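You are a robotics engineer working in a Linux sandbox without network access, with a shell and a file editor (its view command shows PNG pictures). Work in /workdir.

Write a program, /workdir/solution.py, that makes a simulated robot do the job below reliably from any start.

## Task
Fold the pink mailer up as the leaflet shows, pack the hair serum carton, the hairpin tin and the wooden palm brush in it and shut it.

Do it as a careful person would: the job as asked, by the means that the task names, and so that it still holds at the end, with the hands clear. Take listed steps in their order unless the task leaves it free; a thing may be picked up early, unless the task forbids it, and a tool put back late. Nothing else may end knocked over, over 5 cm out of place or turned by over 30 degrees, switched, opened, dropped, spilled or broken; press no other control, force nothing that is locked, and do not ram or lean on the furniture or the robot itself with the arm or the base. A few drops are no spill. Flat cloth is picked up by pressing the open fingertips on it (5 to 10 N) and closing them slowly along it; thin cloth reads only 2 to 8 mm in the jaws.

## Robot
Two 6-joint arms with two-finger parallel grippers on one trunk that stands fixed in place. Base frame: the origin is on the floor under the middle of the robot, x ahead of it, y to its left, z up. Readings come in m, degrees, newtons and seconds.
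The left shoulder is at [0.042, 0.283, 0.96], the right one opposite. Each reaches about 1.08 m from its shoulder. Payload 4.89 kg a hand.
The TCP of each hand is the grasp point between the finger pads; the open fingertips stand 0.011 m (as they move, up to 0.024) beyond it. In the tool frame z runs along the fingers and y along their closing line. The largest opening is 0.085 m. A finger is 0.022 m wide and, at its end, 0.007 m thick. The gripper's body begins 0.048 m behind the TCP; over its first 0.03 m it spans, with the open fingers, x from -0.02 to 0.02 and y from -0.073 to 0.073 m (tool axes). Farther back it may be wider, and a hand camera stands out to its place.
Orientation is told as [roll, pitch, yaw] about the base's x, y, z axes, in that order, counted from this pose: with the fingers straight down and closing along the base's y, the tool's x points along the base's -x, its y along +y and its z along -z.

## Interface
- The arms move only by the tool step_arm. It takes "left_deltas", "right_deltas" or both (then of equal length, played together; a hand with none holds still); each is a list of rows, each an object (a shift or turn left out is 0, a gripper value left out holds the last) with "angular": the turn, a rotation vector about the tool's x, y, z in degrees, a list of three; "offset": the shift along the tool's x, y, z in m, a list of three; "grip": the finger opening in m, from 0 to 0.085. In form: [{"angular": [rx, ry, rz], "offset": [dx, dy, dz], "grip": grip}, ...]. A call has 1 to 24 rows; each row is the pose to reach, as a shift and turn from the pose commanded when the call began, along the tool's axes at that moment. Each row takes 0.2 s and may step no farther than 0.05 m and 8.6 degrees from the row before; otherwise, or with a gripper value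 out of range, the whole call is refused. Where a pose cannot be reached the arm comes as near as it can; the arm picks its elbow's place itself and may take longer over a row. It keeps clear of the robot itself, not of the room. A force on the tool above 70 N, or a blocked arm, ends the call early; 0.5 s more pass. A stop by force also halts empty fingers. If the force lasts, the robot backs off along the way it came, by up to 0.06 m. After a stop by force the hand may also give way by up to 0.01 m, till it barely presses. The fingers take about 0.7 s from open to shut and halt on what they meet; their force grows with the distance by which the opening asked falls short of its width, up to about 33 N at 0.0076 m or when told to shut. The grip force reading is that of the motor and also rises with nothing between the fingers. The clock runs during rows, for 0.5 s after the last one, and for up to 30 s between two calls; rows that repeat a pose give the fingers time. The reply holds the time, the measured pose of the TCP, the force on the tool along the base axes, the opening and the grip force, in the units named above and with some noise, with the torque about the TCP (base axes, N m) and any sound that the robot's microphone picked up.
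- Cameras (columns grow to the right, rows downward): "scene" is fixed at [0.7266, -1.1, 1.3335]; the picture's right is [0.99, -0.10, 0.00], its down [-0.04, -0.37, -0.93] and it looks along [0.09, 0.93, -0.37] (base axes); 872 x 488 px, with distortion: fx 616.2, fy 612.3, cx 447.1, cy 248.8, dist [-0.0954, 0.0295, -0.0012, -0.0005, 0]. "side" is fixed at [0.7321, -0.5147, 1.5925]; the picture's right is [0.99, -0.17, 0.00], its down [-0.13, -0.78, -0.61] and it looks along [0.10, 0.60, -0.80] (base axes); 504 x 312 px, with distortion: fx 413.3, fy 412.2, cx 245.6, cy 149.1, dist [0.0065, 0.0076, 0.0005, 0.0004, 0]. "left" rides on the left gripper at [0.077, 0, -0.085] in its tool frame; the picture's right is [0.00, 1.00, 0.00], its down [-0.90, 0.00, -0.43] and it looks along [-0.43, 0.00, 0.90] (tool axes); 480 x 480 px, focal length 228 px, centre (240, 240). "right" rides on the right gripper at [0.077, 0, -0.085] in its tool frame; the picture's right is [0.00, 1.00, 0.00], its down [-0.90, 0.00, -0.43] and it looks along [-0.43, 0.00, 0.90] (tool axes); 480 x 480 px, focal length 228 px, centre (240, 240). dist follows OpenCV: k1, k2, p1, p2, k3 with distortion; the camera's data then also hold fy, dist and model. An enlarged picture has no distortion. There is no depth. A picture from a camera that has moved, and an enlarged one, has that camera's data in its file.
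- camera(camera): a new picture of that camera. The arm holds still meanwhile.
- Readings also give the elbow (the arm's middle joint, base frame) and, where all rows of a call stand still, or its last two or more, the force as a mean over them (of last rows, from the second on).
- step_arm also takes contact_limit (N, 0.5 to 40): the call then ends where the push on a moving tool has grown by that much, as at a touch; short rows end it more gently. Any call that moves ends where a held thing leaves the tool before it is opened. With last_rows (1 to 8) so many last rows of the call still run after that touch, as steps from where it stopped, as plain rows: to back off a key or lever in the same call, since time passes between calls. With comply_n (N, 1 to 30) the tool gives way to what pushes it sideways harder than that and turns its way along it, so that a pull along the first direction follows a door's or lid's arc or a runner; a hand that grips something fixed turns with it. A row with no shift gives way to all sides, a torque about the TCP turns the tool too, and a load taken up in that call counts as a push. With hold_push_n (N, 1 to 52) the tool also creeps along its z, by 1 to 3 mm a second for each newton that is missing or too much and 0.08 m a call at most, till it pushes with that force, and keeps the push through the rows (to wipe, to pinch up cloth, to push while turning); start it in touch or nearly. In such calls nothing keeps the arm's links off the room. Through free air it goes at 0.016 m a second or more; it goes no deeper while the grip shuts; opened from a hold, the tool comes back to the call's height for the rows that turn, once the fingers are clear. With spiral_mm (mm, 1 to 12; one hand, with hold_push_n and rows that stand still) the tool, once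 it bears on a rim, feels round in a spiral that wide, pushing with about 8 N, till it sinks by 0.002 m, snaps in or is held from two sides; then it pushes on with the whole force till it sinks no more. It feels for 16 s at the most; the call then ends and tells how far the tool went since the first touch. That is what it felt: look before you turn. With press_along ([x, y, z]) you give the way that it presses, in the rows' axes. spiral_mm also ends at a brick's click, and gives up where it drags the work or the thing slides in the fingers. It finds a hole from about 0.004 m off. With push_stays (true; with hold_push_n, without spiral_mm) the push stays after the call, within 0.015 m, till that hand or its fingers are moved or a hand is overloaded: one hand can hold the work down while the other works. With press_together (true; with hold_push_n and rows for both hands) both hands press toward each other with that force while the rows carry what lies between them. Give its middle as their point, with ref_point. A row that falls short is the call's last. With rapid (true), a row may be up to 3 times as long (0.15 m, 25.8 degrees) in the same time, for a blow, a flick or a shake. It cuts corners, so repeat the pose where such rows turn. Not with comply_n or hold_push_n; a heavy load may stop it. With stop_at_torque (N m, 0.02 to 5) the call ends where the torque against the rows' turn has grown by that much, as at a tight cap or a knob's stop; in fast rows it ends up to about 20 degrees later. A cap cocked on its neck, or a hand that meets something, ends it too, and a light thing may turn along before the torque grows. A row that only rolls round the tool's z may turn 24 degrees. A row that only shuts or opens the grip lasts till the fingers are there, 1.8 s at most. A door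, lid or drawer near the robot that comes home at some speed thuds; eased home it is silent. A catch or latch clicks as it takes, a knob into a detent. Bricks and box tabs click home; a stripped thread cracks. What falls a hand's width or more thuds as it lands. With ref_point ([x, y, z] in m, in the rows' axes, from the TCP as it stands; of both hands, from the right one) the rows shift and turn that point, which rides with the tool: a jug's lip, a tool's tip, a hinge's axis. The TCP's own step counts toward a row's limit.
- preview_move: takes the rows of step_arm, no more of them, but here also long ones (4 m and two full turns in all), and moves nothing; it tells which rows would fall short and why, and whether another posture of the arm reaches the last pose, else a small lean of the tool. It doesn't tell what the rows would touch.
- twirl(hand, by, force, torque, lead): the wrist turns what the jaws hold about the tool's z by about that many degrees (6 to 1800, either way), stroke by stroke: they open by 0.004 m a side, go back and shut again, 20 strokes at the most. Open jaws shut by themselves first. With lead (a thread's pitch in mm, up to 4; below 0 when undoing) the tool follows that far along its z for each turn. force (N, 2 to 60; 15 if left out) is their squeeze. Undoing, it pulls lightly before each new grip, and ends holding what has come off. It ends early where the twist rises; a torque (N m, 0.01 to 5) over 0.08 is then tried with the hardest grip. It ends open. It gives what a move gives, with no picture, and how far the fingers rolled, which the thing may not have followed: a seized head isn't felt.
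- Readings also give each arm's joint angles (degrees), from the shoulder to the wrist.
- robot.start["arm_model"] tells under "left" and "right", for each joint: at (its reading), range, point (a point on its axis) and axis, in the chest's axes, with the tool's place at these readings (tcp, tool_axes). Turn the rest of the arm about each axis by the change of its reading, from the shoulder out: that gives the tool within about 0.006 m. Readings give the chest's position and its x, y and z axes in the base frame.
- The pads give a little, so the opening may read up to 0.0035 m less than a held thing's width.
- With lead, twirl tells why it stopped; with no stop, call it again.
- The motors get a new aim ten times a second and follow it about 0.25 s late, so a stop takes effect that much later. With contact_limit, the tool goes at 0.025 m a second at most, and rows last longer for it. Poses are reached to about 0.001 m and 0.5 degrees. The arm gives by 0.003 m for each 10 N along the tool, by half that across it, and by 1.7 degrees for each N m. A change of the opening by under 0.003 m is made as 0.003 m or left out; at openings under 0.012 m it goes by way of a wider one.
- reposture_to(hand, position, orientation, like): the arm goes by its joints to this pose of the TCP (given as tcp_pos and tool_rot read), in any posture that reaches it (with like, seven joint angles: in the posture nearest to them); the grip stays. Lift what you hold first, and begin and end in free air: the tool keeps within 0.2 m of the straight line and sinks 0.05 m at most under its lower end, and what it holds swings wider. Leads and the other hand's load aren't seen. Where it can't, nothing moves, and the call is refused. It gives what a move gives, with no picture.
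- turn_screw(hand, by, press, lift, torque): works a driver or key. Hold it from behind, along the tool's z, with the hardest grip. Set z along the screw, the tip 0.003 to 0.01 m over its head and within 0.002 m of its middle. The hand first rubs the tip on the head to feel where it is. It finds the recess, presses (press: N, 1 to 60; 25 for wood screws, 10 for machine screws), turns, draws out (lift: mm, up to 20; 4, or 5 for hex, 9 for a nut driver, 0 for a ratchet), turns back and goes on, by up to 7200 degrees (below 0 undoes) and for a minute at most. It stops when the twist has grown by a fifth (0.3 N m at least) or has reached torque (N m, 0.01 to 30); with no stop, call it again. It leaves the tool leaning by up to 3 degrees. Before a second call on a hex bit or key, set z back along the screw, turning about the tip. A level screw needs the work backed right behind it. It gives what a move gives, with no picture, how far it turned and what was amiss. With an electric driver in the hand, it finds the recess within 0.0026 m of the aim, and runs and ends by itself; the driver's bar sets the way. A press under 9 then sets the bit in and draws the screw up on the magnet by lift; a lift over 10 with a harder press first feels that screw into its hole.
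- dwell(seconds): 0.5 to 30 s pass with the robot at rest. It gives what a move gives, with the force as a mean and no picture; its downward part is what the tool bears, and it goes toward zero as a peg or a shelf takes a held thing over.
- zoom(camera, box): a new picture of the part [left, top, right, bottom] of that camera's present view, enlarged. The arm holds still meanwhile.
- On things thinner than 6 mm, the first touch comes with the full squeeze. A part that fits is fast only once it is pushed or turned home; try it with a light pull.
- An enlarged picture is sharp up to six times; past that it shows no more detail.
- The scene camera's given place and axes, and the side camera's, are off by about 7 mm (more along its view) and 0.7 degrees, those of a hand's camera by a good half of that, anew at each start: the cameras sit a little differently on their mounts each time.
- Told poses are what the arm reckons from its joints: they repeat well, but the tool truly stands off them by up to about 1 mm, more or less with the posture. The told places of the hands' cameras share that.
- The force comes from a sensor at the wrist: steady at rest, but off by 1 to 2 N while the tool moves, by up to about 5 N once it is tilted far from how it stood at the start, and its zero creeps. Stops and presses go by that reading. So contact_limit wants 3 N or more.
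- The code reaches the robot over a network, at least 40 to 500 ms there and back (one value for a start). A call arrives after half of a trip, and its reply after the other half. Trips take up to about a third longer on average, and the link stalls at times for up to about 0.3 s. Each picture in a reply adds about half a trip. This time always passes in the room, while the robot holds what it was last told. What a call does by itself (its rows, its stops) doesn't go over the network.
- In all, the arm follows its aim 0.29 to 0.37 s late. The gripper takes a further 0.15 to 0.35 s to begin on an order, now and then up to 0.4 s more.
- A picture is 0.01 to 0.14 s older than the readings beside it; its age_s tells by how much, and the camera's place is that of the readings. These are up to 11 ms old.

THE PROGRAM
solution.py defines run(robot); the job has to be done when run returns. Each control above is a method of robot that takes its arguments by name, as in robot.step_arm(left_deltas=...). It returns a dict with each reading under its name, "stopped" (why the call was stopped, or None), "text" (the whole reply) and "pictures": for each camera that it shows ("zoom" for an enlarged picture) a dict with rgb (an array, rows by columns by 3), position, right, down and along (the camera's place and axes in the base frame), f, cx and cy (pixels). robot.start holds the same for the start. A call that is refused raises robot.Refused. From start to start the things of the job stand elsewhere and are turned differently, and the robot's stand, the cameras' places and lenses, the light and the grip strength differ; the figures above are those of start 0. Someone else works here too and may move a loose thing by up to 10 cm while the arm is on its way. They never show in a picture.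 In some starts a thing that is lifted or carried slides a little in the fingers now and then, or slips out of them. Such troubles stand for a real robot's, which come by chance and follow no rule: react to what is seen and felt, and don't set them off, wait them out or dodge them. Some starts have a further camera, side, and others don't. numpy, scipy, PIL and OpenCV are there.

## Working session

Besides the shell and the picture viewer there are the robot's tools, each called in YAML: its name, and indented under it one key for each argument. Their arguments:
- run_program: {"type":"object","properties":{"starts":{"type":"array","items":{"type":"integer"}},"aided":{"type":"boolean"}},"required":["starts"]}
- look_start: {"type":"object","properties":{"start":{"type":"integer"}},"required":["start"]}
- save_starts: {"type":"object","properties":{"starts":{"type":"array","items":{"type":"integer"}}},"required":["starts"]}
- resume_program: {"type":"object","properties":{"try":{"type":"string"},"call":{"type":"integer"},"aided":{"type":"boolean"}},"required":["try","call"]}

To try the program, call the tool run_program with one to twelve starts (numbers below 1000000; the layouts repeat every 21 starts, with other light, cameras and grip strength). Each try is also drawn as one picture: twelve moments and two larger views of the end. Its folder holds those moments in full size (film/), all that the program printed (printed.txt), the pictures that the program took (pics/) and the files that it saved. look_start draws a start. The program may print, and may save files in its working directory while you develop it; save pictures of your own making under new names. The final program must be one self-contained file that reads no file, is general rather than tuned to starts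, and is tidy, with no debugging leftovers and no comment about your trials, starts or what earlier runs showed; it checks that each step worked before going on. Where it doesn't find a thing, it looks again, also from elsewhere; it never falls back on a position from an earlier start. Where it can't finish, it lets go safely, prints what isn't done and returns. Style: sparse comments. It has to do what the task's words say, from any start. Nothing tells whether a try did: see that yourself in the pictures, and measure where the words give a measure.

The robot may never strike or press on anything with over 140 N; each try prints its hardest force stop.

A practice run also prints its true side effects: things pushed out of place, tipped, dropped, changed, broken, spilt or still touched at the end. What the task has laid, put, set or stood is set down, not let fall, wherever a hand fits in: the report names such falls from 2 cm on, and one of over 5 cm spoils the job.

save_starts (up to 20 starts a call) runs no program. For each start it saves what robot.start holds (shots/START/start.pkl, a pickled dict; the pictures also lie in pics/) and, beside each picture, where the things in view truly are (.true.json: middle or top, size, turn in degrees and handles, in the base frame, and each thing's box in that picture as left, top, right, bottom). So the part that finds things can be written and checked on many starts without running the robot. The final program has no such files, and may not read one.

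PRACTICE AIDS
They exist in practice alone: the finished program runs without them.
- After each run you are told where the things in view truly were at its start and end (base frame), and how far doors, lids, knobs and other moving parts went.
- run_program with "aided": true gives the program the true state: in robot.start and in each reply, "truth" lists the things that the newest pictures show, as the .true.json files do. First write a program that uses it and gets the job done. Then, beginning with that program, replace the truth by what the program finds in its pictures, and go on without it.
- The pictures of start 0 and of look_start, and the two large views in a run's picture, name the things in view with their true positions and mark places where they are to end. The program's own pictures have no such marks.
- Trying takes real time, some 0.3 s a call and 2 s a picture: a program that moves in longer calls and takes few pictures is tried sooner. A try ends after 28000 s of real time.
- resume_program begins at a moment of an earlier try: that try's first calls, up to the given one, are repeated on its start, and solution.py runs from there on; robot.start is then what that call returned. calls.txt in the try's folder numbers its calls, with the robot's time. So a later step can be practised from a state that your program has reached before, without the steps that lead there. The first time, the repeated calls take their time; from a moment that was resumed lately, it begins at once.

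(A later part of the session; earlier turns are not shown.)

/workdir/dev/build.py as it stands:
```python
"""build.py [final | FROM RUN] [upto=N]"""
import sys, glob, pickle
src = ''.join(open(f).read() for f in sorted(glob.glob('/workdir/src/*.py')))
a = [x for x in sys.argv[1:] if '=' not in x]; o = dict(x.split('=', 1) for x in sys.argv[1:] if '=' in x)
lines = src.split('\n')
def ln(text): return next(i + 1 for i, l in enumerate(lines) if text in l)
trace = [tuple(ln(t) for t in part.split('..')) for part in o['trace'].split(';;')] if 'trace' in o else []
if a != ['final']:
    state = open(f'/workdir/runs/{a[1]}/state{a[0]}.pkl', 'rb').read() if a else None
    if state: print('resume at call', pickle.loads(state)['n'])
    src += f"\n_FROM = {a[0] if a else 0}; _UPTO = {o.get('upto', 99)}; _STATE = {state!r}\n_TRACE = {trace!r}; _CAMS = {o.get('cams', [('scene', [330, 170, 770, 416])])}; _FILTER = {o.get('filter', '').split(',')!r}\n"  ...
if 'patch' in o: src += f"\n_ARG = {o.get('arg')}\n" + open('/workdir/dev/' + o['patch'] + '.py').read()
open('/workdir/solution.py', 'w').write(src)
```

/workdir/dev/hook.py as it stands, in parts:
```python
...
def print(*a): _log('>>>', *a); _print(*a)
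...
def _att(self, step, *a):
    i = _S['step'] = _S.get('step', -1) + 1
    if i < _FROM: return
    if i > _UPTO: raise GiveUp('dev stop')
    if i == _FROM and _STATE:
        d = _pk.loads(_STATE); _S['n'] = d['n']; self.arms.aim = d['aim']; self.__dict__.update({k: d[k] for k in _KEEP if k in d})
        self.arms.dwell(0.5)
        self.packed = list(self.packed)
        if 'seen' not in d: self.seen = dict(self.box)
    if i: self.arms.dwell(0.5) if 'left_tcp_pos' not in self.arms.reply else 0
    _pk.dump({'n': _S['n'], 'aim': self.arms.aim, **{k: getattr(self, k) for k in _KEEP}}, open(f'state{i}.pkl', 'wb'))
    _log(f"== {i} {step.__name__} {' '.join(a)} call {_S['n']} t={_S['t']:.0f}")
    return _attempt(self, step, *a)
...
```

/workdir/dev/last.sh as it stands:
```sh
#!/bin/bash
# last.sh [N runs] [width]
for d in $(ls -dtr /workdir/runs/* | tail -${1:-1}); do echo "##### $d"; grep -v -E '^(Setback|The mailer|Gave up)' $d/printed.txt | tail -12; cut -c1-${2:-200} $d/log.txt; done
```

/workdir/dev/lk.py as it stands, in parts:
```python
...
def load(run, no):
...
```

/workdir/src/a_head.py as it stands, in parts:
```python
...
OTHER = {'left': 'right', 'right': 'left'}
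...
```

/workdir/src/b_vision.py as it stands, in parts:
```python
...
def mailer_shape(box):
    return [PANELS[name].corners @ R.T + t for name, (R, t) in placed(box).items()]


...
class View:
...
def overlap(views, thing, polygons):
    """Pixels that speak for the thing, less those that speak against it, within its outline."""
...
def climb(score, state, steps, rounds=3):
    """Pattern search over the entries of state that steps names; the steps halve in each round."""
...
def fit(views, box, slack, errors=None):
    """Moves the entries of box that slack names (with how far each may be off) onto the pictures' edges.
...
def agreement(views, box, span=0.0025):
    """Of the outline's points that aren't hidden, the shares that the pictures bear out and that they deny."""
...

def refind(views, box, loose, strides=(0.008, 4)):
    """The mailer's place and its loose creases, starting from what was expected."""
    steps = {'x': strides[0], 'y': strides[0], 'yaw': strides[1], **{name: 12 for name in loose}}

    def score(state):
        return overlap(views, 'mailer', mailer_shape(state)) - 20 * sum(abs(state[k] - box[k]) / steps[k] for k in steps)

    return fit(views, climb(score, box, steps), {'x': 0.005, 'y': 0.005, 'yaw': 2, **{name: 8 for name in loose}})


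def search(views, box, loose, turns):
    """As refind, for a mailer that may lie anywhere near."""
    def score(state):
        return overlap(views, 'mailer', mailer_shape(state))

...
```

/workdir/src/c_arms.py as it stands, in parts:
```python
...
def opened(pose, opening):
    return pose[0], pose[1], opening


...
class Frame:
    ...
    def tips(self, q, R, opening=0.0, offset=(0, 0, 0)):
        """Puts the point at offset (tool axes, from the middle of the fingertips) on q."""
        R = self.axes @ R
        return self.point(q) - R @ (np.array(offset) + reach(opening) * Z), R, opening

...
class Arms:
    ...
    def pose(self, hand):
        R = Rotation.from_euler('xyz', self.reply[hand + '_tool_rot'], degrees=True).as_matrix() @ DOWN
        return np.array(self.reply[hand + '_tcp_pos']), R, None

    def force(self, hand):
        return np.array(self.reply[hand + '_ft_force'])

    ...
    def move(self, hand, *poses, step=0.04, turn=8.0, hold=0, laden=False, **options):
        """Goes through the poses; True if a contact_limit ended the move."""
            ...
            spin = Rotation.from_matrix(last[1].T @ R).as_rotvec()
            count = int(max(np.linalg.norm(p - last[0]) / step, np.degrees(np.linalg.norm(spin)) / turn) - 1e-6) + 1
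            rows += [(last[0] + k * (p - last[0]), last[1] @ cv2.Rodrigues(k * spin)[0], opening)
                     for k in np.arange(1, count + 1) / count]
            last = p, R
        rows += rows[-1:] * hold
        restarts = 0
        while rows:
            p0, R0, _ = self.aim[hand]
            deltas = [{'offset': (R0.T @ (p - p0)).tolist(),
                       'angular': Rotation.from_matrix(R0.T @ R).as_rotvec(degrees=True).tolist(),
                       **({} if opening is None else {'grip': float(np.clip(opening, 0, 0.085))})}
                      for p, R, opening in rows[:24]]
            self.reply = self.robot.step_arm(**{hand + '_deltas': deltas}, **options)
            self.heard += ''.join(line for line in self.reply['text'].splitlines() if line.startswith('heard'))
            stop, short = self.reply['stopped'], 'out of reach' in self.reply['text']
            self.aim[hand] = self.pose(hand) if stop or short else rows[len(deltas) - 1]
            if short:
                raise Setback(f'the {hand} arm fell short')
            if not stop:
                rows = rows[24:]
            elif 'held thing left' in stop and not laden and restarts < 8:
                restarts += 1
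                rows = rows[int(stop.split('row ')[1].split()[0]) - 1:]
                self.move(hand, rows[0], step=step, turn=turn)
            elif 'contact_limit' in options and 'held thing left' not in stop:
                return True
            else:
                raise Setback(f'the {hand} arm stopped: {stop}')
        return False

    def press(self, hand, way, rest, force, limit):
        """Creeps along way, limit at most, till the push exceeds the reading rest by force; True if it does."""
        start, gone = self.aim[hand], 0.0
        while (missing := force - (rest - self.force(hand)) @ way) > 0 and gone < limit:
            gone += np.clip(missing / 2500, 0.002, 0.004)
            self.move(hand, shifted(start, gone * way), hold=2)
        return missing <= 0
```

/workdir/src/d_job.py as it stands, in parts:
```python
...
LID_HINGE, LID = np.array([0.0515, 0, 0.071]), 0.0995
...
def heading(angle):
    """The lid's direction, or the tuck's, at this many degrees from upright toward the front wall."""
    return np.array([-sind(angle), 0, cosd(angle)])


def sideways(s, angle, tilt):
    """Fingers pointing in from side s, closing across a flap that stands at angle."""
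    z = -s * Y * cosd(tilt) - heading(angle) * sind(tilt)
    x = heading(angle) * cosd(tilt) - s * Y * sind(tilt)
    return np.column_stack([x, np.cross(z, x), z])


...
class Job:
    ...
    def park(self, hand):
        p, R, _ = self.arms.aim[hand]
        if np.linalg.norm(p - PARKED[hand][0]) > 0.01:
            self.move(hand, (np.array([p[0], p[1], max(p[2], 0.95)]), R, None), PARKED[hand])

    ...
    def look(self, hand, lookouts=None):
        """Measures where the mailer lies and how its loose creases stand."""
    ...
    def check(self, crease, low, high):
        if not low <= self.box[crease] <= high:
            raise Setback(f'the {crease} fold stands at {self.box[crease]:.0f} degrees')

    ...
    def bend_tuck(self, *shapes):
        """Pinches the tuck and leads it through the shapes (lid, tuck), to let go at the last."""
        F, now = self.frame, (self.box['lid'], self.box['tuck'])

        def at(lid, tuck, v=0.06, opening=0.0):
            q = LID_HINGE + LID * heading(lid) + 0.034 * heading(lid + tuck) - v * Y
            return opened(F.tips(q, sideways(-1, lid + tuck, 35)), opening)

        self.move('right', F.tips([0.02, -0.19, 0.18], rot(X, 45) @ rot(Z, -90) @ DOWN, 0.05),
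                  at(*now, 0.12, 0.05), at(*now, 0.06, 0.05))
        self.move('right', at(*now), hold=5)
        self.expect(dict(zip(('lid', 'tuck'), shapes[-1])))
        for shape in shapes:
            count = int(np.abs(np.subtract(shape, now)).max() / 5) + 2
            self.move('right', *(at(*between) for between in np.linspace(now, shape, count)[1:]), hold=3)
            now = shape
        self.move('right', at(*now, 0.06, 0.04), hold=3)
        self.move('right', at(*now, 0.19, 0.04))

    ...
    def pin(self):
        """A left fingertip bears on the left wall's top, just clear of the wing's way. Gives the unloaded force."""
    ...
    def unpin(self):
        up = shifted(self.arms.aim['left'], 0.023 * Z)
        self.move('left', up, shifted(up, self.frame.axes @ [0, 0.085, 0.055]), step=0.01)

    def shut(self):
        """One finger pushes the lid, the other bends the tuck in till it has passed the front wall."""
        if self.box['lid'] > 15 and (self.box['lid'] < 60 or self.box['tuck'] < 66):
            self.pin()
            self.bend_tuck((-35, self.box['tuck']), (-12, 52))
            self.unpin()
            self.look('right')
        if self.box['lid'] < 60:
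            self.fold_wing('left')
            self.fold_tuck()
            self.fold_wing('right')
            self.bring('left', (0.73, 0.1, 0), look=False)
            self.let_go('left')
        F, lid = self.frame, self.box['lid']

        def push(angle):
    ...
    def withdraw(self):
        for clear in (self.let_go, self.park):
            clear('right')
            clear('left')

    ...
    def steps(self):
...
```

```bash
cd /workdir; tail -32 runs/050_start40/all.txt | cut -c1-220; sed -n 372,384p runs/050_start40/calls.txt | cut -c1-250
```

```text
   [360] look:592 r F=[3 1 1] w=85.3 z=244.3  
drift r [ 0.1  0.  -0.1] 0.1 0.18
   [362] bring:680 r F=[1 1 0] w=85.3 z=280.4  
   [363] carry:659 l F=[0 2 2] w=9.6 z=61.3  
   [364] let_go:645 l F=[0 1 2] w=9.6 z=61.2  
   [365] let_go:646 l F=[0 1 2] w=45.5 z=61.5  
   [366] let_go:647 l F=[1 1 1] w=45.5 z=162.1  
   [367] pin:1080 l F=[-1  1 -3] w=24.4 z=99.7  
drift l [-0.1  0.1  1. ] 1.0 0.32
confirm (np.float64(0.9494584837545126), np.float64(0.01444043321299639))
   [369] pin:1084 l F=[-1  1 -3] w=24.4 z=83.2  
   [370] pin:1085 l F=[-8  0 19] w=28.9 z=67.4  
   [371] shut:1123 r F=[1 2 0] w=0.0 z=207.1  
   [373] shut:1125 r F=[ 2 -1  0] w=0.0 z=105.2  
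   [375] shut:1127 r F=[3 0 0] w=73.3 z=168.8  
   [377] shut:1131 r F=[0 2 2] w=38.7 z=135.3 stopped in row 22 (right hand): the held thing left the tool; the comm 
   [378] shut:1131 r F=[0 2 3] w=39.5 z=134.5  
   [379] shut:1131 r F=[-1  2  2] w=39.5 z=134.5  
   [381] shut:1132 r F=[-1  2  4] w=40.0 z=110.7  
   [383] shut:1133 r F=[4 0 3] w=71.2 z=120.4  
   [385] shut:1137 r F=[1 2 2] w=70.5 z=86.9  
   [387] shut:1138 r F=[1 2 1] w=70.5 z=86.6  
   [388] shut:1139 r F=[ 2  2 -1] w=70.5 z=169.5  
   [390] unpin:1092 l F=[-1  0 -3] w=25.5 z=144.1  
   [391] look:586 l F=[0 0 1] w=25.5 z=282.3  
   [392] look:592 r F=[ 0  2 -1] w=85.3 z=210.2  
drift r [-0.6  0.3 -0.8] 1.1 0.43
   [394] look:592 r F=[ 2  2 -2] w=85.3 z=116.4  
drift r [ 0.8 -0.3 -0. ] 0.9 0.40
   [396] look:592 r F=[4 2 0] w=85.3 z=141.7  
drift r [0.3 0.2 0.3] 0.5 0.27
   [398] withdraw:1149 r F=[1 0 0] w=85.3 z=278.9  
372 782.4 s zoom
373 784.6 s step_arm
374 784.7 s zoom
375 789.9 s step_arm
376 789.9 s zoom
377 795.6 s step_arm
378 796.6 s step_arm
379 797.5 s step_arm
380 797.6 s zoom
381 800.4 s step_arm
382 800.4 s zoom
383 802.8 s step_arm
384 802.9 s zoom
```

```bash
cd /workdir && grep -h 'held thing' runs/04[17]_*/all.txt | awk '{print $2, $3}' | sort | uniq -c | sort -rn | head -30; grep -h 'held thing' runs/047_start40/all.txt | cut -c1-150; grep -n 'held thing' -r runs/050_start40/*.txt | cut -c1-300 | head
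```

```text
     10 fold_back:795 l
      9 latch:899 r
      6 fold_back:784 l
      3 latch:888 r
      2 latch:899 l
      1 shut:1105 r
      1 latch:901 r
      1 fold_side:882 l
      1 fold_side:874 r
      1 fold_side:865 r
   [86] fold_back:795 l F=[0 0 0] w=40.3 z=32.6 stopped in row 4 (left hand): the held thing left the tool; the comman 
   [188] latch:899 r F=[2 1 4] w=9.9 z=36.6 stopped in row 3 (right hand): the held thing left the tool; the comma 
   [193] latch:901 r F=[3 0 3] w=10.4 z=36.0 stopped in row 2 (right hand): the held thing left the tool; the comma 
   [227] latch:899 l F=[0 1 5] w=9.9 z=37.5 stopped in row 3 (left hand): the held thing left the tool; the comman heard: click
   [376] shut:1105 r F=[3 3 0] w=40.3 z=134.4 stopped in row 22 (right hand): the held thing left the tool; the comm 
runs/050_start40/all.txt:75:   [377] shut:1131 r F=[0 2 2] w=38.7 z=135.3 stopped in row 22 (right hand): the held thing left the tool; the comm 
```

```bash
cd /workdir && python3 - <<'E'
p='src/c_arms.py'; s=open(p).read()
s=s.replace("""            p0, R0, _ = self.aim[hand]
            deltas""","""            (p0, R0, _), borne = self.aim[hand], self.force(OTHER[hand])
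            deltas""")
s=s.replace("""                restarts += 1
                rows = rows[int""","""                restarts += 1
                self.renew(OTHER[hand], borne)
                rows = rows[int""")
s=s.replace("""    def press(self, hand""",'''    def renew(self, hand, borne):
        """A stop makes the resting hand give way too; this takes up its push again."""
        if np.linalg.norm(self.force(hand) - borne) > 5:
            goal, self.aim[hand] = opened(self.aim[hand], None), self.pose(hand)
            self.move(hand, goal, step=0.003, hold=1)

    def press(self, hand''')
open(p,'w').write(s)
E
python3 dev/build.py 13 050_start40 patch=snap "arg=('shut','right',[('scene',[380,150,640,330])])" filter=lid,tuck,wing
```

```text
resume at call 361
```

resume_program:
  try: "050_start40"
  call: 361
  aided: true

```text
start 40: the program ran to its end; ended at 947 s after 91 calls; force stops 0; side effects: none; picture: runs/051_start40/film.png
truly, at the start (base frame, m): pink mailer middle [0.757, 0.189, 0.741], turned -93.0 degrees; hair serum carton middle [0.81, -0.157, 0.757], turned -100.0 degrees; pink mailer inside top [0.761, 0.189, 0.743], turned -93.0 degrees; hairpin tin middle [0.726, -0.148, 0.756], turned -93.0 degrees; wooden palm brush middle [0.895, -0.165, 0.757], turned -90.0 degrees; pink mailer front wall middle [0.671, 0.193, 0.741], turned to 0.0 degrees (shut 90.0, open 0.0); pink mailer left front ear middle [0.678, 0.311, 0.741], turned to -0.0 degrees (shut 90.0, open 0.0); pink mailer right front ear middle [0.666, 0.076, 0.741], turned to -0.0 degrees (shut 90.0, open 0.0); goods board middle [0.81, -0.157, 0.744], turned -96.0 degrees; pink mailer left outer wall middle [0.764, 0.322, 0.741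], turned to -0.0 degrees (shut 90.0, open 0.0); pink mailer left wall top middle [0.766, 0.359, 0.741], turned to -0.0 degrees (shut 90.0, open 0.0); pink mailer right outer wall middle [0.75, 0.056, 0.741], turned to -0.0 degrees (shut 90.0, open 0.0); pink mailer right inner wall middle [0.746, -0.019, 0.741], turned to -0.0 degrees (shut 90.0, open 0.0); pink mailer left inner wall middle [0.768, 0.396, 0.741], turned to -0.0 degrees (shut 90.0, open 0.0); pink mailer right wall top middle [0.748, 0.018, 0.741], turned to -0.0 degrees (shut 90.0, open 0.0); pink mailer back wall middle [0.843, 0.184, 0.741], turned to -0.0 degrees (shut 90.0, open 0.0)
truly, at the end (base frame, m): pink mailer middle [0.731, 0.105, 0.741], turned -90.0 degrees; hair serum carton middle [0.732, 0.103, 0.752], turned -90.0 degrees; hairpin tin middle [0.731, 0.105, 0.769], turned -90.0 degrees; wooden palm brush middle [0.728, 0.105, 0.786], turned -92.0 degrees; pink mailer left wall top middle [0.732, 0.201, 0.81], turned to 93.8 degrees (shut 90.0, open 0.0); pink mailer left front ear middle [0.703, 0.201, 0.775], turned to 89.5 degrees (shut 90.0, open 0.0); pink mailer left outer wall middle [0.732, 0.204, 0.776], turned to 89.6 degrees (shut 90.0, open 0.0); pink mailer left inner wall middle [0.732, 0.197, 0.776], turned to 85.6 degrees (shut 90.0, open 0.0); pink mailer left lid wing middle [0.734, 0.19, 0.783], turned to 94.6 degrees (shut 90.0, open 0.0); pink mailer front wall middle [0.679, 0.106, 0.776], turned to 89.3 degrees (shut 90.0, open 0.0); pink mailer tuck flap middle [0.682, 0.106, 0.775], turned to 88.1 degrees (shut 90.0, open 0.0); pink mailer right wall top middle [0.731, 0.01, 0.811], turned to 89.1 degrees (shut 90.0, open 0.0); goods board middle [0.81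, -0.157, 0.744], turned -96.0 degrees; pink mailer lid middle [0.731, 0.105, 0.808], turned to 91.5 degrees (shut 90.0, open 0.0)
truly, parts that move: pink mailer front wall turns from 90 (shut) to 0 (open) degrees: 0 at the start, 0 to 90 on the way, 89.3 at the end; pink mailer left front ear turns from 90 (shut) to 0 (open) degrees: -0 at the start, -0 to 90 on the way, 89.5 at the end; pink mailer right front ear turns from 90 (shut) to 0 (open) degrees: -0 at the start, -0 to 89.4 on the way, 89.4 at the end; pink mailer left outer wall turns from 90 (shut) to 0 (open) degrees: -0 at the start, -0 to 90.3 on the way, 89.6 at the end; pink mailer left wall top turns from 90 (shut) to 0 (open) degrees: -0 at the start, -0 to 94.7 on the way, 93.8 at the end; pink mailer right outer wall turns from 90 (shut) to 0 (open) degrees: -0 at the start, -0 to 90.3 on the way, 89.6 at the end; pink mailer right inner wall turns from 90 (shut) to 0 (open) degrees: -0 at the start, -0 to 90.2 on the way, 90.2 at the end; pink mailer left inner wall turns from 90 (shut) to 0 (open) degrees: -0 at the start, -0 to 91.1 on the way, 85.6 at the end
Setback: the lid fold stands at -231 degrees
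Setback: the left hand landed on the mailer
Setback: the left hand landed on the mailer
Setback: the left hand landed on the mailer
Setback: the left hand landed on the mailer
Gave up (the left hand landed on the mailer). Not done: shutting the lid
```

```bash
cd /workdir && dev/last.sh 1 170; grep -A4 'held thing' $(ls -dtr runs/* | tail -1)/all.txt | cut -c1-140; python3 dev/build.py 10 047_start41 patch=snap "arg=('shut','right',[('scene',[380,150,640,330])])" filter=lid,tuck,wing
```

```text
##### /workdir/runs/051_start40
== 13 shut  call 362 t=764
  [373] :1130 r F=[ 1.  1. -1.] L=[-6. -0. 16.] w=0 lw=95 li=-39 rw=96 m=[729. 101. 741.] -90.0
  [375] :1132 r F=[ 2. -0. -0.] L=[-5.  0. 16.] w=0 lw=95 li=-38 rw=96 tu=50 m=[729. 101. 743.] -90.0
  [377] :1134 r F=[ 4.  2. -2.] L=[-6.  0. 17.] w=73 lw=95 li=27 rw=95 tu=50 m=[729. 101. 741.] -90.0
  [382] :1138 r F=[-1.  4.  3.] L=[-7. -0. 20.] w=40 lw=95 li=44 rw=95 tu=113 m=[730. 101. 741.] -90.0
  [384] :1139 r F=[0. 4. 3.] L=[-4. -1. 19.] w=40 lw=95 rw=95 tu=116 m=[731. 101. 741.] -90.0
  [386] :1140 r F=[5. 1. 0.] L=[-4. -1. 19.] w=71 lw=95 li=59 rw=95 tu=107 m=[730. 101. 741.] -90.0
  [388] :1144 r F=[1. 1. 2.] L=[-4. -1. 19.] w=70 lw=95 rw=95 tu=89 m=[730. 101. 741.] -90.0
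  [391] :1146 r F=[ 2.  2. -1.] L=[-3. -0. 19.] w=70 lw=95 li=91 tu=89 m=[731. 101. 741.] -90.0
  [399] look r (0.731,0.101,-0) ag=0.86/3 d=(1.0,0.2,-0.1) li=-231/91 tu=111/89 lw=95/95 rw=98/95
>>> Setback: the lid fold stands at -231 degrees
  [404] look l (0.731,0.100,0) ag=0.85/2 d=(1.3,-1.3,0.2) li=-236/91 tu=111/89 lw=95/95 rw=98
>>> Setback: the left hand landed on the mailer
  [417] look l (0.731,0.101,0) ag=0.86/2 d=(0.4,-1.5,0.0) li=-236/92 tu=111/88 lw=95/95 rw=98
>>> Setback: the left hand landed on the mailer
  [430] look l (0.732,0.102,0) ag=0.86/2 d=(0.8,-1.0,0.1) li=-236/92 tu=111/88 lw=95/95 rw=98
>>> Setback: the left hand landed on the mailer
  [443] look l (0.732,0.103,0) ag=0.85/2 d=(0.9,-1.3,0.1) li=-236/92 tu=111/88 lw=95/95 rw=98
>>> Setback: the left hand landed on the mailer
>>> Gave up (the left hand landed on the mailer). Not done: shutting the lid
   [378] shut:1138 r F=[0 3 2] w=39.3 z=135.6 stopped in row 22 (right hand): the held thing left the tool; the comm 
   [379] renew:479 l F=[-8  0 20] w=29.1 z=67.0  
   [380] shut:1138 r F=[-1  5  3] w=39.5 z=135.2  
   [381] shut:1138 r F=[-1  4  3] w=39.5 z=135.0  
   [383] shut:1139 r F=[0 4 3] w=40.0 z=111.6  
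resume at call 311
```

```bash
cd /workdir && cat dev/lk.py; ls runs/051_start40 | head -40; ls runs/051_start40/pics | head -50
```

```text
"""lk.py RUN LOOKNO... : overlays"""
exec(open('/workdir/dev/tv.py').read())
import pickle
def load(run, no):
    d = pickle.load(open(f'/workdir/runs/{run}/look{int(no):02d}.pkl', 'rb')); views = []
    fs = sorted(glob.glob(f'/workdir/runs/{run}/pics/*zoom.json'))
    js = [(f, json.load(open(f))) for f in fs]
    for cam, told, f, c in d['views']:
        cand = [g for g, j in js if np.abs(np.array(j['position']) - told[0]).max() < 2e-6 and np.abs(np.array(j['along']) - told[1][:, 2]).max() < 2e-6]
        if not cand: cand = [min(js, key=lambda gj: np.abs(np.array(gj[1]['position']) - told[0]).max())[0]]
        views.append(View(pic(cand[0].replace('.json', '.png')), cam, d['errors'][cam], d['tints'][cam]))
    return d, views
if __name__ == '__main__':
    ims = []
    for no in sys.argv[2:]:
        d, views = load(sys.argv[1], no); print(no, d['tag'], views[0].rgb.shape if views else '')
        ims += [draw(v, d['box'], k=480 / v.rgb.shape[0]) for v in views]
    sheet(ims, min(len(ims), 3))
all.txt
calls.txt
film
film.png
log.txt
look01.pkl
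look02.pkl
look03.pkl
look04.pkl
look05.pkl
look06.pkl
look07.pkl
look08.pkl
look09.pkl
look10.pkl
pics
printed.txt
solution.py
state13.pkl
412_zoom.json
412_zoom.png
421_zoom.json
421_zoom.png
425_zoom.json
425_zoom.png
427_zoom.json
427_zoom.png
429_zoom.json
429_zoom.png
434_zoom.json
434_zoom.png
436_zoom.json
436_zoom.png
438_zoom.json
438_zoom.png
441_zoom.json
441_zoom.png
444_zoom.json
444_zoom.png
448_zoom.json
448_zoom.png
450_zoom.json
450_zoom.png
453_zoom.json
453_zoom.png
456_zoom.json
456_zoom.png
458_zoom.json
458_zoom.png
462_zoom.json
462_zoom.png
469_zoom.json
469_zoom.png
471_zoom.json
471_zoom.png
475_zoom.json
475_zoom.png
483_zoom.json
483_zoom.png
485_zoom.json
485_zoom.png
489_zoom.json
489_zoom.png
496_zoom.json
496_zoom.png
498_zoom.json
498_zoom.png
502_zoom.json
502_zoom.png
```

```bash
cd /workdir && cat dev/tv.py | head -30; python3 dev/lk.py 051_start40 2 3; grep -A8 '== 13' runs/047_start40/log.txt | cut -c1-160; ls runs/047_start40/look*
```

```text
import sys, json, glob, os, time
from PIL import Image
exec(''.join(open(f).read() for f in sorted(glob.glob('/workdir/src/*.py'))))
def pic(f):
    d = json.load(open(f.replace('.png', '.json'))); d['rgb'] = np.array(Image.open(f).convert('RGB')); return d
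def things(n):
    T = {}
    for f in glob.glob(f'/workdir/shots/{n % 21}/pics/*.true.json'):
        for t in json.load(open(f))['things']: T[t['name']] = t
    return T
def draw(view, st, span=0.0025, k=1.0):
    im = cv2.resize((255 * (view.rgb / 255) ** 0.8).astype(np.uint8), None, fx=k, fy=k, interpolation=cv2.INTER_CUBIC)
    e = edges(view, st); m = match(view, e, span)
    for p, d in zip(e['pixels'], m):
        cv2.circle(im, tuple(int(x) for x in (p * k - 0.5) * 8), 10, (255, 0, 0) if np.isnan(d) else (0, 255, 0) if abs(d) < 0.001 else (0, 0, 255), -1, cv2.LINE_AA, 3)
    return im
def sheet(ims, cols, f='/tmp/a.png'):
    h, w = max(i.shape[0] for i in ims), max(i.shape[1] for i in ims); out = np.zeros((h * ((len(ims) + cols - 1) // cols), w * cols, 3), np.uint8)
    for i, im in enumerate(ims): out[i // cols * h:i // cols * h + im.shape[0], i % cols * w:i % cols * w + im.shape[1]] = im
    Image.fromarray(out).save(f)
2 look (480, 480, 3)
3 look (480, 480, 3)
== 13 shut  call 360 t=760
  [369] look r (0.700,0.100,-0) ag=0.89/2 d=(1.0,1.2,-0.1) li=-39/-39 tu=53/50 lw=95/95 rw=98/97
  [391] look r (0.697,0.092,-1) ag=0.92/3 d=(-0.6,0.3,0.5) li=56/54 tu=52/53 lw=94/95 rw=100/97
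>>> Setback: the lid fold stands at 56 degrees
  [396] look l (0.696,0.090,-1) ag=0.89/2 d=(-1.7,-1.6,-0.4) li=55/54 tu=52/53 lw=94/95 rw=100/97
  [417] look r (0.705,0.092,2) ag=0.96/3 d=(0.5,0.8,0.2) li=56/54 tu=52/53 lw=91/94 rw=99/97
>>> Setback: the lid fold stands at 56 degrees
  [422] look l (0.703,0.090,2) ag=0.85/2 d=(-1.2,-1.1,-0.0) li=56/54 tu=51/53 lw=91/94 rw=99/97
  [443] look r (0.711,0.091,5) ag=0.93/3 d=(0.8,0.3,0.3) li=56/54 tu=51/53 lw=91/94 rw=99/97
runs/047_start40/look01.pkl
runs/047_start40/look02.pkl
runs/047_start40/look03.pkl
runs/047_start40/look04.pkl
runs/047_start40/look05.pkl
runs/047_start40/look06.pkl
runs/047_start40/look07.pkl
runs/047_start40/look08.pkl
runs/047_start40/look09.pkl
runs/047_start40/look10.pkl
runs/047_start40/look11.pkl
runs/047_start40/look12.pkl
runs/047_start40/look13.pkl
runs/047_start40/look14.pkl
runs/047_start40/look15.pkl
runs/047_start40/look16.pkl
runs/047_start40/look17.pkl
runs/047_start40/look18.pkl
runs/047_start40/look19.pkl
runs/047_start40/look20.pkl
runs/047_start40/look21.pkl
runs/047_start40/look22.pkl
runs/047_start40/look23.pkl
runs/047_start40/look24.pkl
runs/047_start40/look25.pkl
runs/047_start40/look26.pkl
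runs/047_start40/look27.pkl
runs/047_start40/look28.pkl
runs/047_start40/look29.pkl
runs/047_start40/look30.pkl
runs/047_start40/look31.pkl
runs/047_start40/look32.pkl
runs/047_start40/look33.pkl
runs/047_start40/look34.pkl
runs/047_start40/look35.pkl
runs/047_start40/look36.pkl
runs/047_start40/look37.pkl
runs/047_start40/look38.pkl
runs/047_start40/look39.pkl
runs/047_start40/look40.pkl
runs/047_start40/look41.pkl
```

View /tmp/a.png

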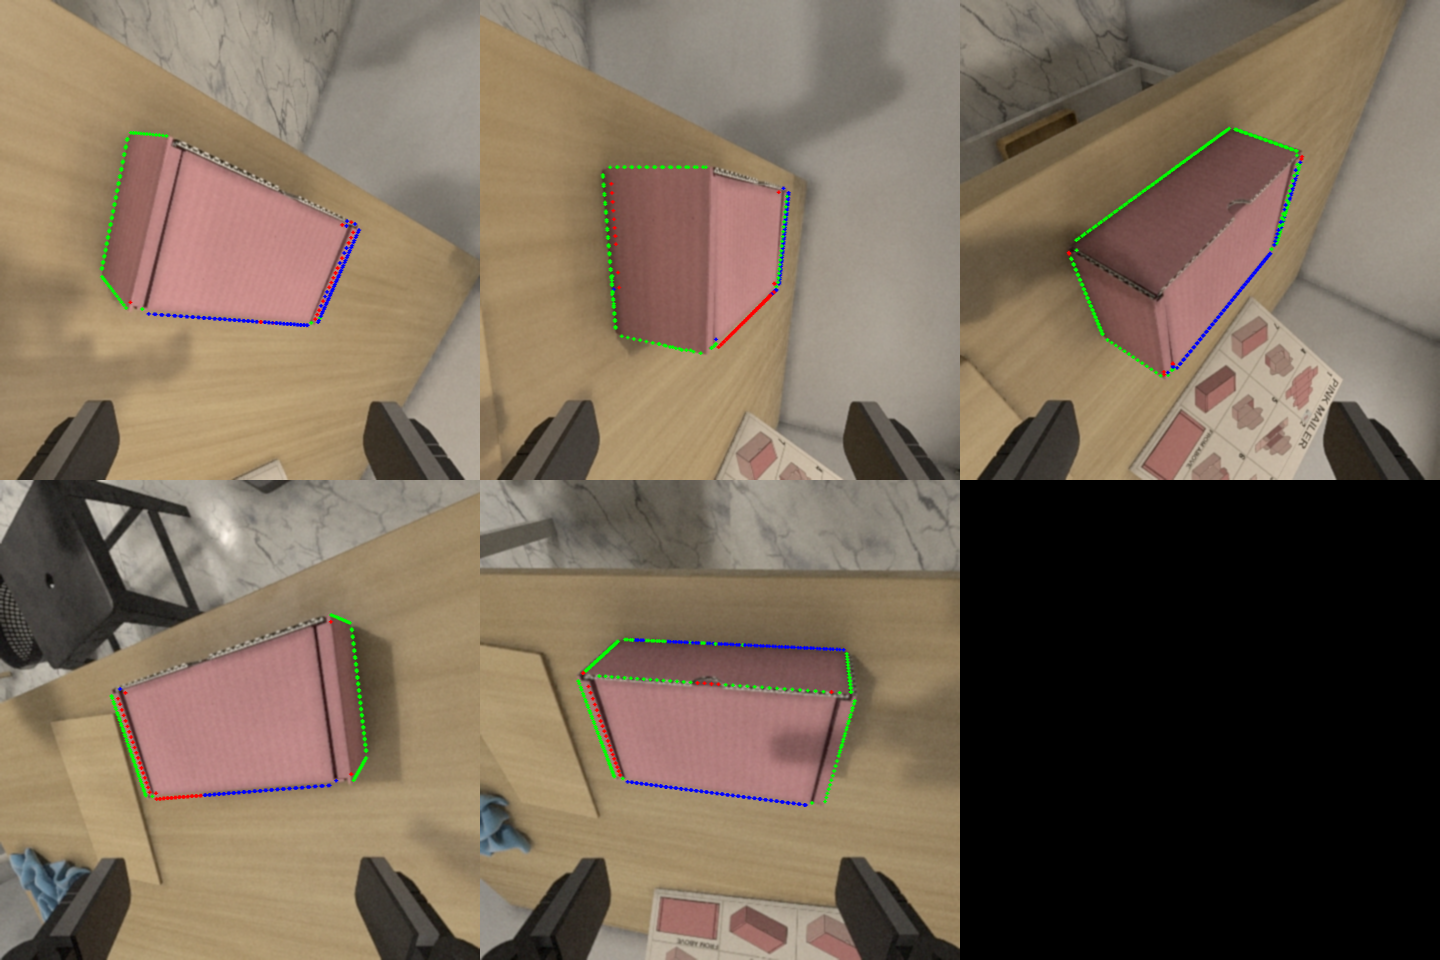

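```bash
cd /workdir && python3 - <<'E'
p='src/b_vision.py'; s=open(p).read()
s=s.replace("""    def score(state):
        return overlap(views, 'mailer', mailer_shape(state)) - 20 * sum(abs(state[k] - box[k]) / steps[k] for k in steps)

    return fit(views, climb(score, box, steps), {'x': 0.005, 'y': 0.005, 'yaw': 2, **{name: 8 for name in loose}})
""","""    def score(state):
        strayed = sum(abs(state[k] - box[k]) / steps[k] for k in steps)
        overbent = sum(max(0, -70 - state[k], state[k] - (95 if k == 'lid' else 140)) for k in loose)
        return overlap(views, 'mailer', mailer_shape(state)) - 20 * strayed - 1000 * overbent

    return fit(views, climb(score, box, steps), {'x': 0.005, 'y': 0.005, 'yaw': 2, **{name: 8 for name in loose}})
""")
s=s.replace("def refind(views, box, loose, strides=(0.008, 4)):","def refind(views, box, loose):").replace("steps = {'x': strides[0], 'y': strides[0], 'yaw': strides[1],","steps = {'x': 0.008, 'y': 0.008, 'yaw': 4,")
open(p,'w').write(s)
E
grep -n strides src/*.py
cat > dev/final_looks.py <<'E'
exec(open('/workdir/dev/lk.py').read().split("if __name__")[0])
from multiprocessing import Pool
def one(a):
    run, no = a
    d, views = load(run, no)
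    if d['tag'] != 'look' or d['before'].get('lid', 0) != 90: return
    loose = sorted(d['loose']); b = d['before']; seen = {**b, 'lid': -38, 'tuck': 52}
    T = d['truth']; out = f"{run} {no} true lid={T.get('lid', {}).get('now')} tuck={T.get('tuck flap', {}).get('now')} |"
    for lag in (0, 0.4, 0.8, 1):
        r = refind(views, {**b, **{k: b[k] + lag * (seen[k] - b[k]) for k in loose}}, loose)
        out += f" {agreement(views, r)[0]:.3f} li={r['lid']:.0f} tu={r['tuck']:.0f} w={r['left wing']:.0f},{r['right wing']:.0f} |"
    return out
jobs = []
for f in sorted(glob.glob('/workdir/runs/0[45]*/look*.pkl')):
    d = pickle.load(open(f, 'rb'))
    if d['tag'] == 'look' and d['before'].get('lid', 0) == 90: jobs.append((f.split('/')[-2], f[-6:-4]))
with Pool(4) as p:
    for r in p.map(one, jobs): print(r)
E
nproc; time python3 dev/final_looks.py
```

```text
2
041_start24 30 true lid=91.1 tuck=88.5 | 0.899 li=88 tu=90 w=98,97 | 0.903 li=88 tu=79 w=98,97 | 0.903 li=88 tu=79 w=98,97 | 0.899 li=88 tu=88 w=98,97 |
041_start25 30 true lid=90.5 tuck=89.2 | 0.902 li=89 tu=90 w=95,97 | 0.903 li=89 tu=78 w=95,97 | 0.902 li=89 tu=78 w=95,97 | 0.903 li=89 tu=78 w=95,97 |
041_start28 30 true lid=90.4 tuck=89.2 | 0.908 li=89 tu=79 w=95,96 | 0.908 li=89 tu=79 w=95,96 | 0.908 li=89 tu=79 w=95,96 | 0.908 li=89 tu=79 w=95,96 |
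041_start29 30 true lid=89.8 tuck=89.9 | 0.901 li=88 tu=90 w=97,96 | 0.903 li=88 tu=78 w=97,96 | 0.903 li=88 tu=78 w=97,96 | 0.901 li=88 tu=88 w=97,96 |
041_start31 30 true lid=90.7 tuck=88.9 | 0.905 li=89 tu=90 w=96,97 | 0.905 li=89 tu=79 w=96,97 | 0.905 li=89 tu=79 w=96,97 | 0.906 li=89 tu=78 w=96,97 |
047_start32 31 true lid=91.3 tuck=88.3 | 0.887 li=89 tu=90 w=94,98 | 0.890 li=89 tu=79 w=94,98 | 0.890 li=89 tu=79 w=94,98 | 0.890 li=89 tu=78 w=94,98 |
047_start33 31 true lid=90.4 tuck=89.2 | 0.904 li=89 tu=90 w=94,96 | 0.905 li=89 tu=78 w=94,96 | 0.905 li=89 tu=78 w=94,96 | 0.905 li=89 tu=78 w=94,96 |
047_start34 31 true lid=None tuck=None | 0.000 li=90 tu=90 w=95,96 | 0.000 li=90 tu=87 w=95,96 | 0.000 li=90 tu=87 w=95,96 | 0.000 li=91 tu=85 w=95,96 |
047_start34 32 true lid=None tuck=None | 0.000 li=90 tu=90 w=95,96 | 0.000 li=90 tu=87 w=95,96 | 0.000 li=93 tu=87 w=95,96 | 0.000 li=31 tu=-29 w=95,138 |
047_start34 33 true lid=None tuck=None | 0.000 li=90 tu=90 w=95,96 | 0.000 li=90 tu=87 w=95,96 | 0.000 li=93 tu=87 w=95,96 | 0.000 li=31 tu=-29 w=95,138 |
047_start34 34 true lid=None tuck=None | 0.000 li=90 tu=90 w=95,96 | 0.000 li=90 tu=87 w=95,96 | 0.000 li=90 tu=87 w=95,96 | 0.000 li=31 tu=-32 w=95,138 |
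047_start34 35 true lid=None tuck=None | 0.000 li=90 tu=90 w=95,96 | 0.000 li=90 tu=87 w=95,96 | 0.000 li=90 tu=87 w=95,96 | 0.000 li=31 tu=-32 w=95,138 |
047_start35 31 true lid=90.4 tuck=89.3 | 0.901 li=88 tu=90 w=95,98 | 0.902 li=88 tu=79 w=95,98 | 0.902 li=88 tu=79 w=95,98 | 0.902 li=88 tu=79 w=95,98 |
047_start36 31 true lid=90.4 tuck=89.3 | 0.871 li=89 tu=90 w=96,99 | 0.876 li=89 tu=79 w=96,99 | 0.875 li=89 tu=79 w=96,99 | 0.876 li=89 tu=79 w=96,99 |
047_start38 31 true lid=90.2 tuck=89.5 | 0.907 li=89 tu=90 w=97,95 | 0.905 li=89 tu=79 w=97,95 | 0.905 li=89 tu=79 w=97,95 | 0.906 li=89 tu=79 w=97,95 |
047_start39 31 true lid=91.2 tuck=88.4 | 0.897 li=88 tu=90 w=95,97 | 0.898 li=88 tu=78 w=95,97 | 0.897 li=88 tu=78 w=95,97 | 0.898 li=88 tu=78 w=95,97 |
047_start40 31 true lid=53.6 tuck=52.8 | 0.924 li=56 tu=52 w=94,100 | 0.924 li=56 tu=52 w=94,100 | 0.909 li=56 tu=53 w=45,100 | 0.926 li=56 tu=53 w=94,100 |
047_start40 34 true lid=53.5 tuck=52.8 | 0.958 li=56 tu=52 w=91,99 | 0.958 li=56 tu=52 w=91,99 | 0.958 li=56 tu=52 w=91,99 | 0.569 li=-71 tu=-62 w=139,140 |
047_start40 37 true lid=53.5 tuck=52.8 | 0.931 li=56 tu=51 w=91,99 | 0.931 li=56 tu=51 w=89,99 | 0.931 li=56 tu=51 w=91,99 | 0.564 li=-69 tu=-62 w=139,138 |
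047_start41 36 true lid=90.8 tuck=88.9 | 0.891 li=89 tu=90 w=96,101 | 0.887 li=89 tu=77 w=96,101 | 0.887 li=89 tu=77 w=96,101 | 0.887 li=89 tu=77 w=96,101 |
047_start42 31 true lid=90.3 tuck=89.3 | 0.906 li=89 tu=90 w=96,97 | 0.906 li=89 tu=78 w=96,97 | 0.906 li=89 tu=78 w=96,97 | 0.906 li=89 tu=78 w=96,97 |
048_start40 03 true lid=91.4 tuck=88.3 | 0.832 li=89 tu=90 w=95,98 | 0.834 li=89 tu=78 w=95,98 | 0.834 li=89 tu=78 w=95,98 | 0.834 li=89 tu=78 w=95,98 |
049_start34 09 true lid=90.9 tuck=88.7 | 0.900 li=89 tu=90 w=95,98 | 0.902 li=89 tu=78 w=95,98 | 0.902 li=89 tu=78 w=95,98 | 0.902 li=89 tu=78 w=95,98 |
050_start40 09 true lid=91.5 tuck=88.1 | 0.848 li=89 tu=90 w=95,96 | 0.851 li=89 tu=78 w=95,96 | 0.851 li=89 tu=78 w=95,96 | 0.850 li=89 tu=78 w=95,96 |
051_start40 02 true lid=90.9 tuck=88.7 | 0.819 li=89 tu=90 w=95,96 | 0.821 li=89 tu=78 w=95,96 | 0.821 li=89 tu=78 w=95,96 | 0.820 li=89 tu=78 w=95,96 |
real	0m19.309s
user	0m36.277s
sys	0m0.745s
```

```bash
cd /workdir && python3 - <<'E'
import pickle
p='dev/hook.py'; s=open(p).read()
s=s.replace("self.arms.aim = d['aim']; self","self.arms.aim = d['aim'] or self.arms.aim; self")
s=s.replace("        self.packed = list(self.packed)\n","        self.packed = list(self.packed)\n        if not d['aim']: self.withdraw(); self.look('left'); self.park('left')\n")
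open(p,'w').write(s)
open('dev/mkstate.py','w').write('''"""mkstate.py RUN STEP LOOKNO CALL -> runs/RUN_x/stateSTEP.pkl"""
import sys, pickle, os
run, step, no, call = sys.argv[1:5]
d = pickle.load(open(f'/workdir/runs/{run}/state{step}.pkl', 'rb')); l = pickle.load(open(f'/workdir/runs/{run}/look{int(no):02d}.pkl', 'rb'))
d.update(n=int(call), aim=None, box=l['box'], seen=dict(l['box']), loose=l['loose'], holds={'left': None, 'right': None})
os.makedirs('/workdir/runs/000_x', exist_ok=True); pickle.dump(d, open(f'/workdir/runs/000_x/state{step}.pkl', 'wb')); os.utime('/workdir/runs/000_x', (0, 0))
''')
E
python3 dev/mkstate.py 047_start40 13 31 391; python3 dev/build.py 13 000_x patch=snap "arg=('bend_tuck','right',[('scene',[380,150,640,330])])" filter=lid,tuck,wing
```

```text
resume at call 391
```

resume_program:
  try: "047_start40"
  call: 391
  aided: true

```text
start 40: the program ran to its end; ended at 1036 s after 87 calls; force stops 0; side effects: none; picture: runs/052_start40/film.png
truly, at the start (base frame, m): pink mailer middle [0.757, 0.189, 0.741], turned -93.0 degrees; hair serum carton middle [0.81, -0.157, 0.757], turned -100.0 degrees; pink mailer inside top [0.761, 0.189, 0.743], turned -93.0 degrees; hairpin tin middle [0.726, -0.148, 0.756], turned -93.0 degrees; wooden palm brush middle [0.895, -0.165, 0.757], turned -90.0 degrees; pink mailer front wall middle [0.671, 0.193, 0.741], turned to 0.0 degrees (shut 90.0, open 0.0); pink mailer left front ear middle [0.678, 0.311, 0.741], turned to -0.0 degrees (shut 90.0, open 0.0); pink mailer right front ear middle [0.666, 0.076, 0.741], turned to -0.0 degrees (shut 90.0, open 0.0); goods board middle [0.81, -0.157, 0.744], turned -96.0 degrees; pink mailer left outer wall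 middle [0.764, 0.322, 0.741], turned to -0.0 degrees (shut 90.0, open 0.0); pink mailer left wall top middle [0.766, 0.359, 0.741], turned to -0.0 degrees (shut 90.0, open 0.0); pink mailer right outer wall middle [0.75, 0.056, 0.741], turned to -0.0 degrees (shut 90.0, open 0.0); pink mailer right inner wall middle [0.746, -0.019, 0.741], turned to -0.0 degrees (shut 90.0, open 0.0); pink mailer left inner wall middle [0.768, 0.396, 0.741], turned to -0.0 degrees (shut 90.0, open 0.0); pink mailer right wall top middle [0.748, 0.018, 0.741], turned to -0.0 degrees (shut 90.0, open 0.0); pink mailer back wall middle [0.843, 0.184, 0.741], turned to -0.0 degrees (shut 90.0, open 0.0)
truly, at the end (base frame, m): pink mailer middle [0.708, 0.093, 0.741], turned -95.0 degrees; hair serum carton middle [0.709, 0.091, 0.752], turned -94.0 degrees; pink mailer inside top [0.712, 0.093, 0.743], turned -95.0 degrees; hairpin tin middle [0.709, 0.094, 0.769], turned -94.0 degrees; wooden palm brush middle [0.706, 0.094, 0.786], turned -96.0 degrees; pink mailer left wall top middle [0.717, 0.188, 0.81], turned to 93.5 degrees (shut 90.0, open 0.0); pink mailer left lid wing middle [0.747, 0.175, 0.862], turned to 95.3 degrees (shut 90.0, open 0.0); pink mailer left front ear middle [0.689, 0.191, 0.774], turned to 89.5 degrees (shut 90.0, open 0.0); pink mailer left outer wall middle [0.718, 0.191, 0.776], turned to 89.6 degrees (shut 90.0, open 0.0); pink mailer left inner wall middle [0.717, 0.184, 0.776], turned to 85.8 degrees (shut 90.0, open 0.0); pink mailer right lid wing middle [0.731, 0.007, 0.862], turned to 96.9 degrees (shut 90.0, open 0.0); pink mailer right wall top middle [0.699, -0.002, 0.811], turned to 88.8 degrees (shut 90.0, open 0.0); pink mailer tuck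 flap middle [0.745, 0.09, 0.931], turned to 52.3 degrees (shut 90.0, open 0.0); pink mailer right outer wall middle [0.699, -0.005, 0.776], turned to 89.6 degrees (shut 90.0, open 0.0); pink mailer front wall middle [0.657, 0.098, 0.776], turned to 90.5 degrees (shut 90.0, open 0.0); pink mailer right inner wall middle [0.7, 0.002, 0.777], turned to 90.6 degrees (shut 90.0, open 0.0)
truly, parts that move: pink mailer front wall turns from 90 (shut) to 0 (open) degrees: 0 at the start, 0 to 90.7 on the way, 90.5 at the end; pink mailer left front ear turns from 90 (shut) to 0 (open) degrees: -0 at the start, -0 to 89.7 on the way, 89.5 at the end; pink mailer right front ear turns from 90 (shut) to 0 (open) degrees: -0 at the start, -0 to 89.5 on the way, 89.5 at the end; pink mailer left outer wall turns from 90 (shut) to 0 (open) degrees: -0 at the start, -0 to 90.1 on the way, 89.6 at the end; pink mailer left wall top turns from 90 (shut) to 0 (open) degrees: -0 at the start, -0 to 94.9 on the way, 93.5 at the end; pink mailer right outer wall turns from 90 (shut) to 0 (open) degrees: -0 at the start, -0 to 89.6 on the way, 89.6 at the end; pink mailer right inner wall turns from 90 (shut) to 0 (open) degrees: -0 at the start, -0 to 90.6 on the way, 90.6 at the end; pink mailer left inner wall turns from 90 (shut) to 0 (open) degrees: -0 at the start, -0 to 91.4 on the way, 85.8 at the end
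Setback: the right arm fell short
Setback: the right arm fell short
Setback: the right arm fell short
Setback: the right arm fell short
Setback: the mailer has been moved
Gave up (the mailer has been moved). Not done: shutting the lid
```

```bash
cd /workdir && dev/last.sh 1 170
```

```text
##### /workdir/runs/052_start40
  [397] look l (0.696,0.090,-1) ag=0.90/2 d=(-1.9,-1.5,-0.4) li=55/54 tu=52/53 lw=94/95 rw=100/97
== 13 shut  call 398 t=862
   [404] bend_tuck:1039 r F=[5 1 0] w=50.4 z=117.0  right hand out of reach, approached as far as the arm can: row 3 (row 3: joint 4 at its end (1 is at the shoulder); sh
>>> Setback: the right arm fell short
  [410] look l (0.697,0.091,-1) ag=0.87/2 d=(-0.9,-1.1,-0.3) li=55/54 tu=52/53 lw=94/95 rw=100/97
   [417] bend_tuck:1039 r F=[4 1 0] w=50.4 z=115.2  right hand out of reach, approached as far as the arm can: row 3 (row 3: joint 4 at its end (1 is at the shoulder); sh
>>> Setback: the right arm fell short
  [423] look l (0.697,0.091,-1) ag=0.88/2 d=(-1.6,-1.6,-0.3) li=55/53 tu=52/53 lw=94/94 rw=100/97
   [430] bend_tuck:1039 r F=[5 1 0] w=50.4 z=117.0  right hand out of reach, approached as far as the arm can: row 3 (row 3: joint 4 at its end (1 is at the shoulder); sh
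>>> Setback: the right arm fell short
  [436] look l (0.698,0.092,-1) ag=0.88/2 d=(-0.9,-1.4,-0.4) li=55/53 tu=52/53 lw=94/94 rw=100/97
   [443] bend_tuck:1039 r F=[5 1 0] w=50.4 z=117.1  right hand out of reach, approached as far as the arm can: row 3 (row 3: joint 4 at its end (1 is at the shoulder); sh
>>> Setback: the right arm fell short
  [449] look l (0.698,0.092,-1) ag=0.88/2 d=(-0.7,-1.1,-0.3) li=55/53 tu=52/53 lw=94/94 rw=100/97
  [457] :1039 r F=[ 5.  1. -0.] L=[-4. -0. 15.] w=50 lw=94 rw=97 tu=53 m=[699.  93. 741.] -91.0
  [459] :1041 r F=[5. 1. 1.] L=[-4.  0. 15.] w=3 lw=94 rw=97 tu=53 m=[700.  93. 741.] -91.0
  [461] :1045 r F=[3. 5. 2.] L=[-4.  0. 15.] w=3 lw=94 li=-34 rw=97 tu=51 m=[700.  93. 741.] -91.0
  [463] :1045 r F=[4. 3. 2.] L=[-3. -0. 15.] w=3 lw=94 li=-11 rw=97 tu=52 m=[700.  93. 741.] -91.0
  [465] :1047 r F=[ 4.  2. -0.] L=[-3. -0. 15.] w=40 lw=94 li=-5 rw=97 tu=52 m=[700.  93. 741.] -91.0
  [467] :1048 r F=[ 3.  2. -0.] L=[-4.  1. 15.] w=40 lw=94 li=-5 rw=97 tu=52 m=[700.  93. 741.] -91.0
  [473] look r (0.701,0.094,-1) ag=0.89/2 d=(1.2,0.2,0.1) li=-4/-5 tu=52/52 lw=95/94 rw=98/97
  [477] confirm ('left',) 0.32 0.59
>>> Setback: the mailer has been moved
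>>> Gave up (the mailer has been moved). Not done: shutting the lid
```

```bash
cd /workdir && python3 - <<'E'
p='src/d_job.py'; s=open(p).read()
s=s.replace("""        F, now = self.frame, (self.box['lid'], self.box['tuck'])

        def at(lid, tuck, v=0.06, opening=0.0):
            q = LID_HINGE + LID * heading(lid) + 0.034 * heading(lid + tuck) - v * Y
            return opened(F.tips(q, sideways(-1, lid + tuck, 35)), opening)
""","""        F, now = self.frame, (self.box['lid'], self.box['tuck'])
        tilt = np.interp(sum(now), [0, 100], [35, 15])

        def at(lid, tuck, v=0.06, opening=0.0):
            q = LID_HINGE + LID * heading(lid) + 0.034 * heading(lid + tuck) - v * Y
            return opened(F.tips(q, sideways(-1, lid + tuck, tilt)), opening)
""")
s=s.replace("""        if self.box['lid'] > 15 and (self.box['lid'] < 60 or self.box['tuck'] < 66):
            self.pin()
            self.bend_tuck((-35, self.box['tuck']), (-12, 52))
            self.unpin()
            self.look('right')
""","""        if self.box['lid'] > -25 and (self.box['lid'] < 60 or self.box['tuck'] < 66):
            self.pin()
            self.bend_tuck((-67, 52), (-37, 52))
            self.unpin()
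            self.look('right')
            self.check('lid', -55, -25)
""")
open(p,'w').write(s)
E
python3 dev/build.py 13 000_x patch=snap "arg=('bend_tuck','right',[('scene',[380,150,640,330])])" filter=lid,tuck,wing
```

```text
resume at call 391
```

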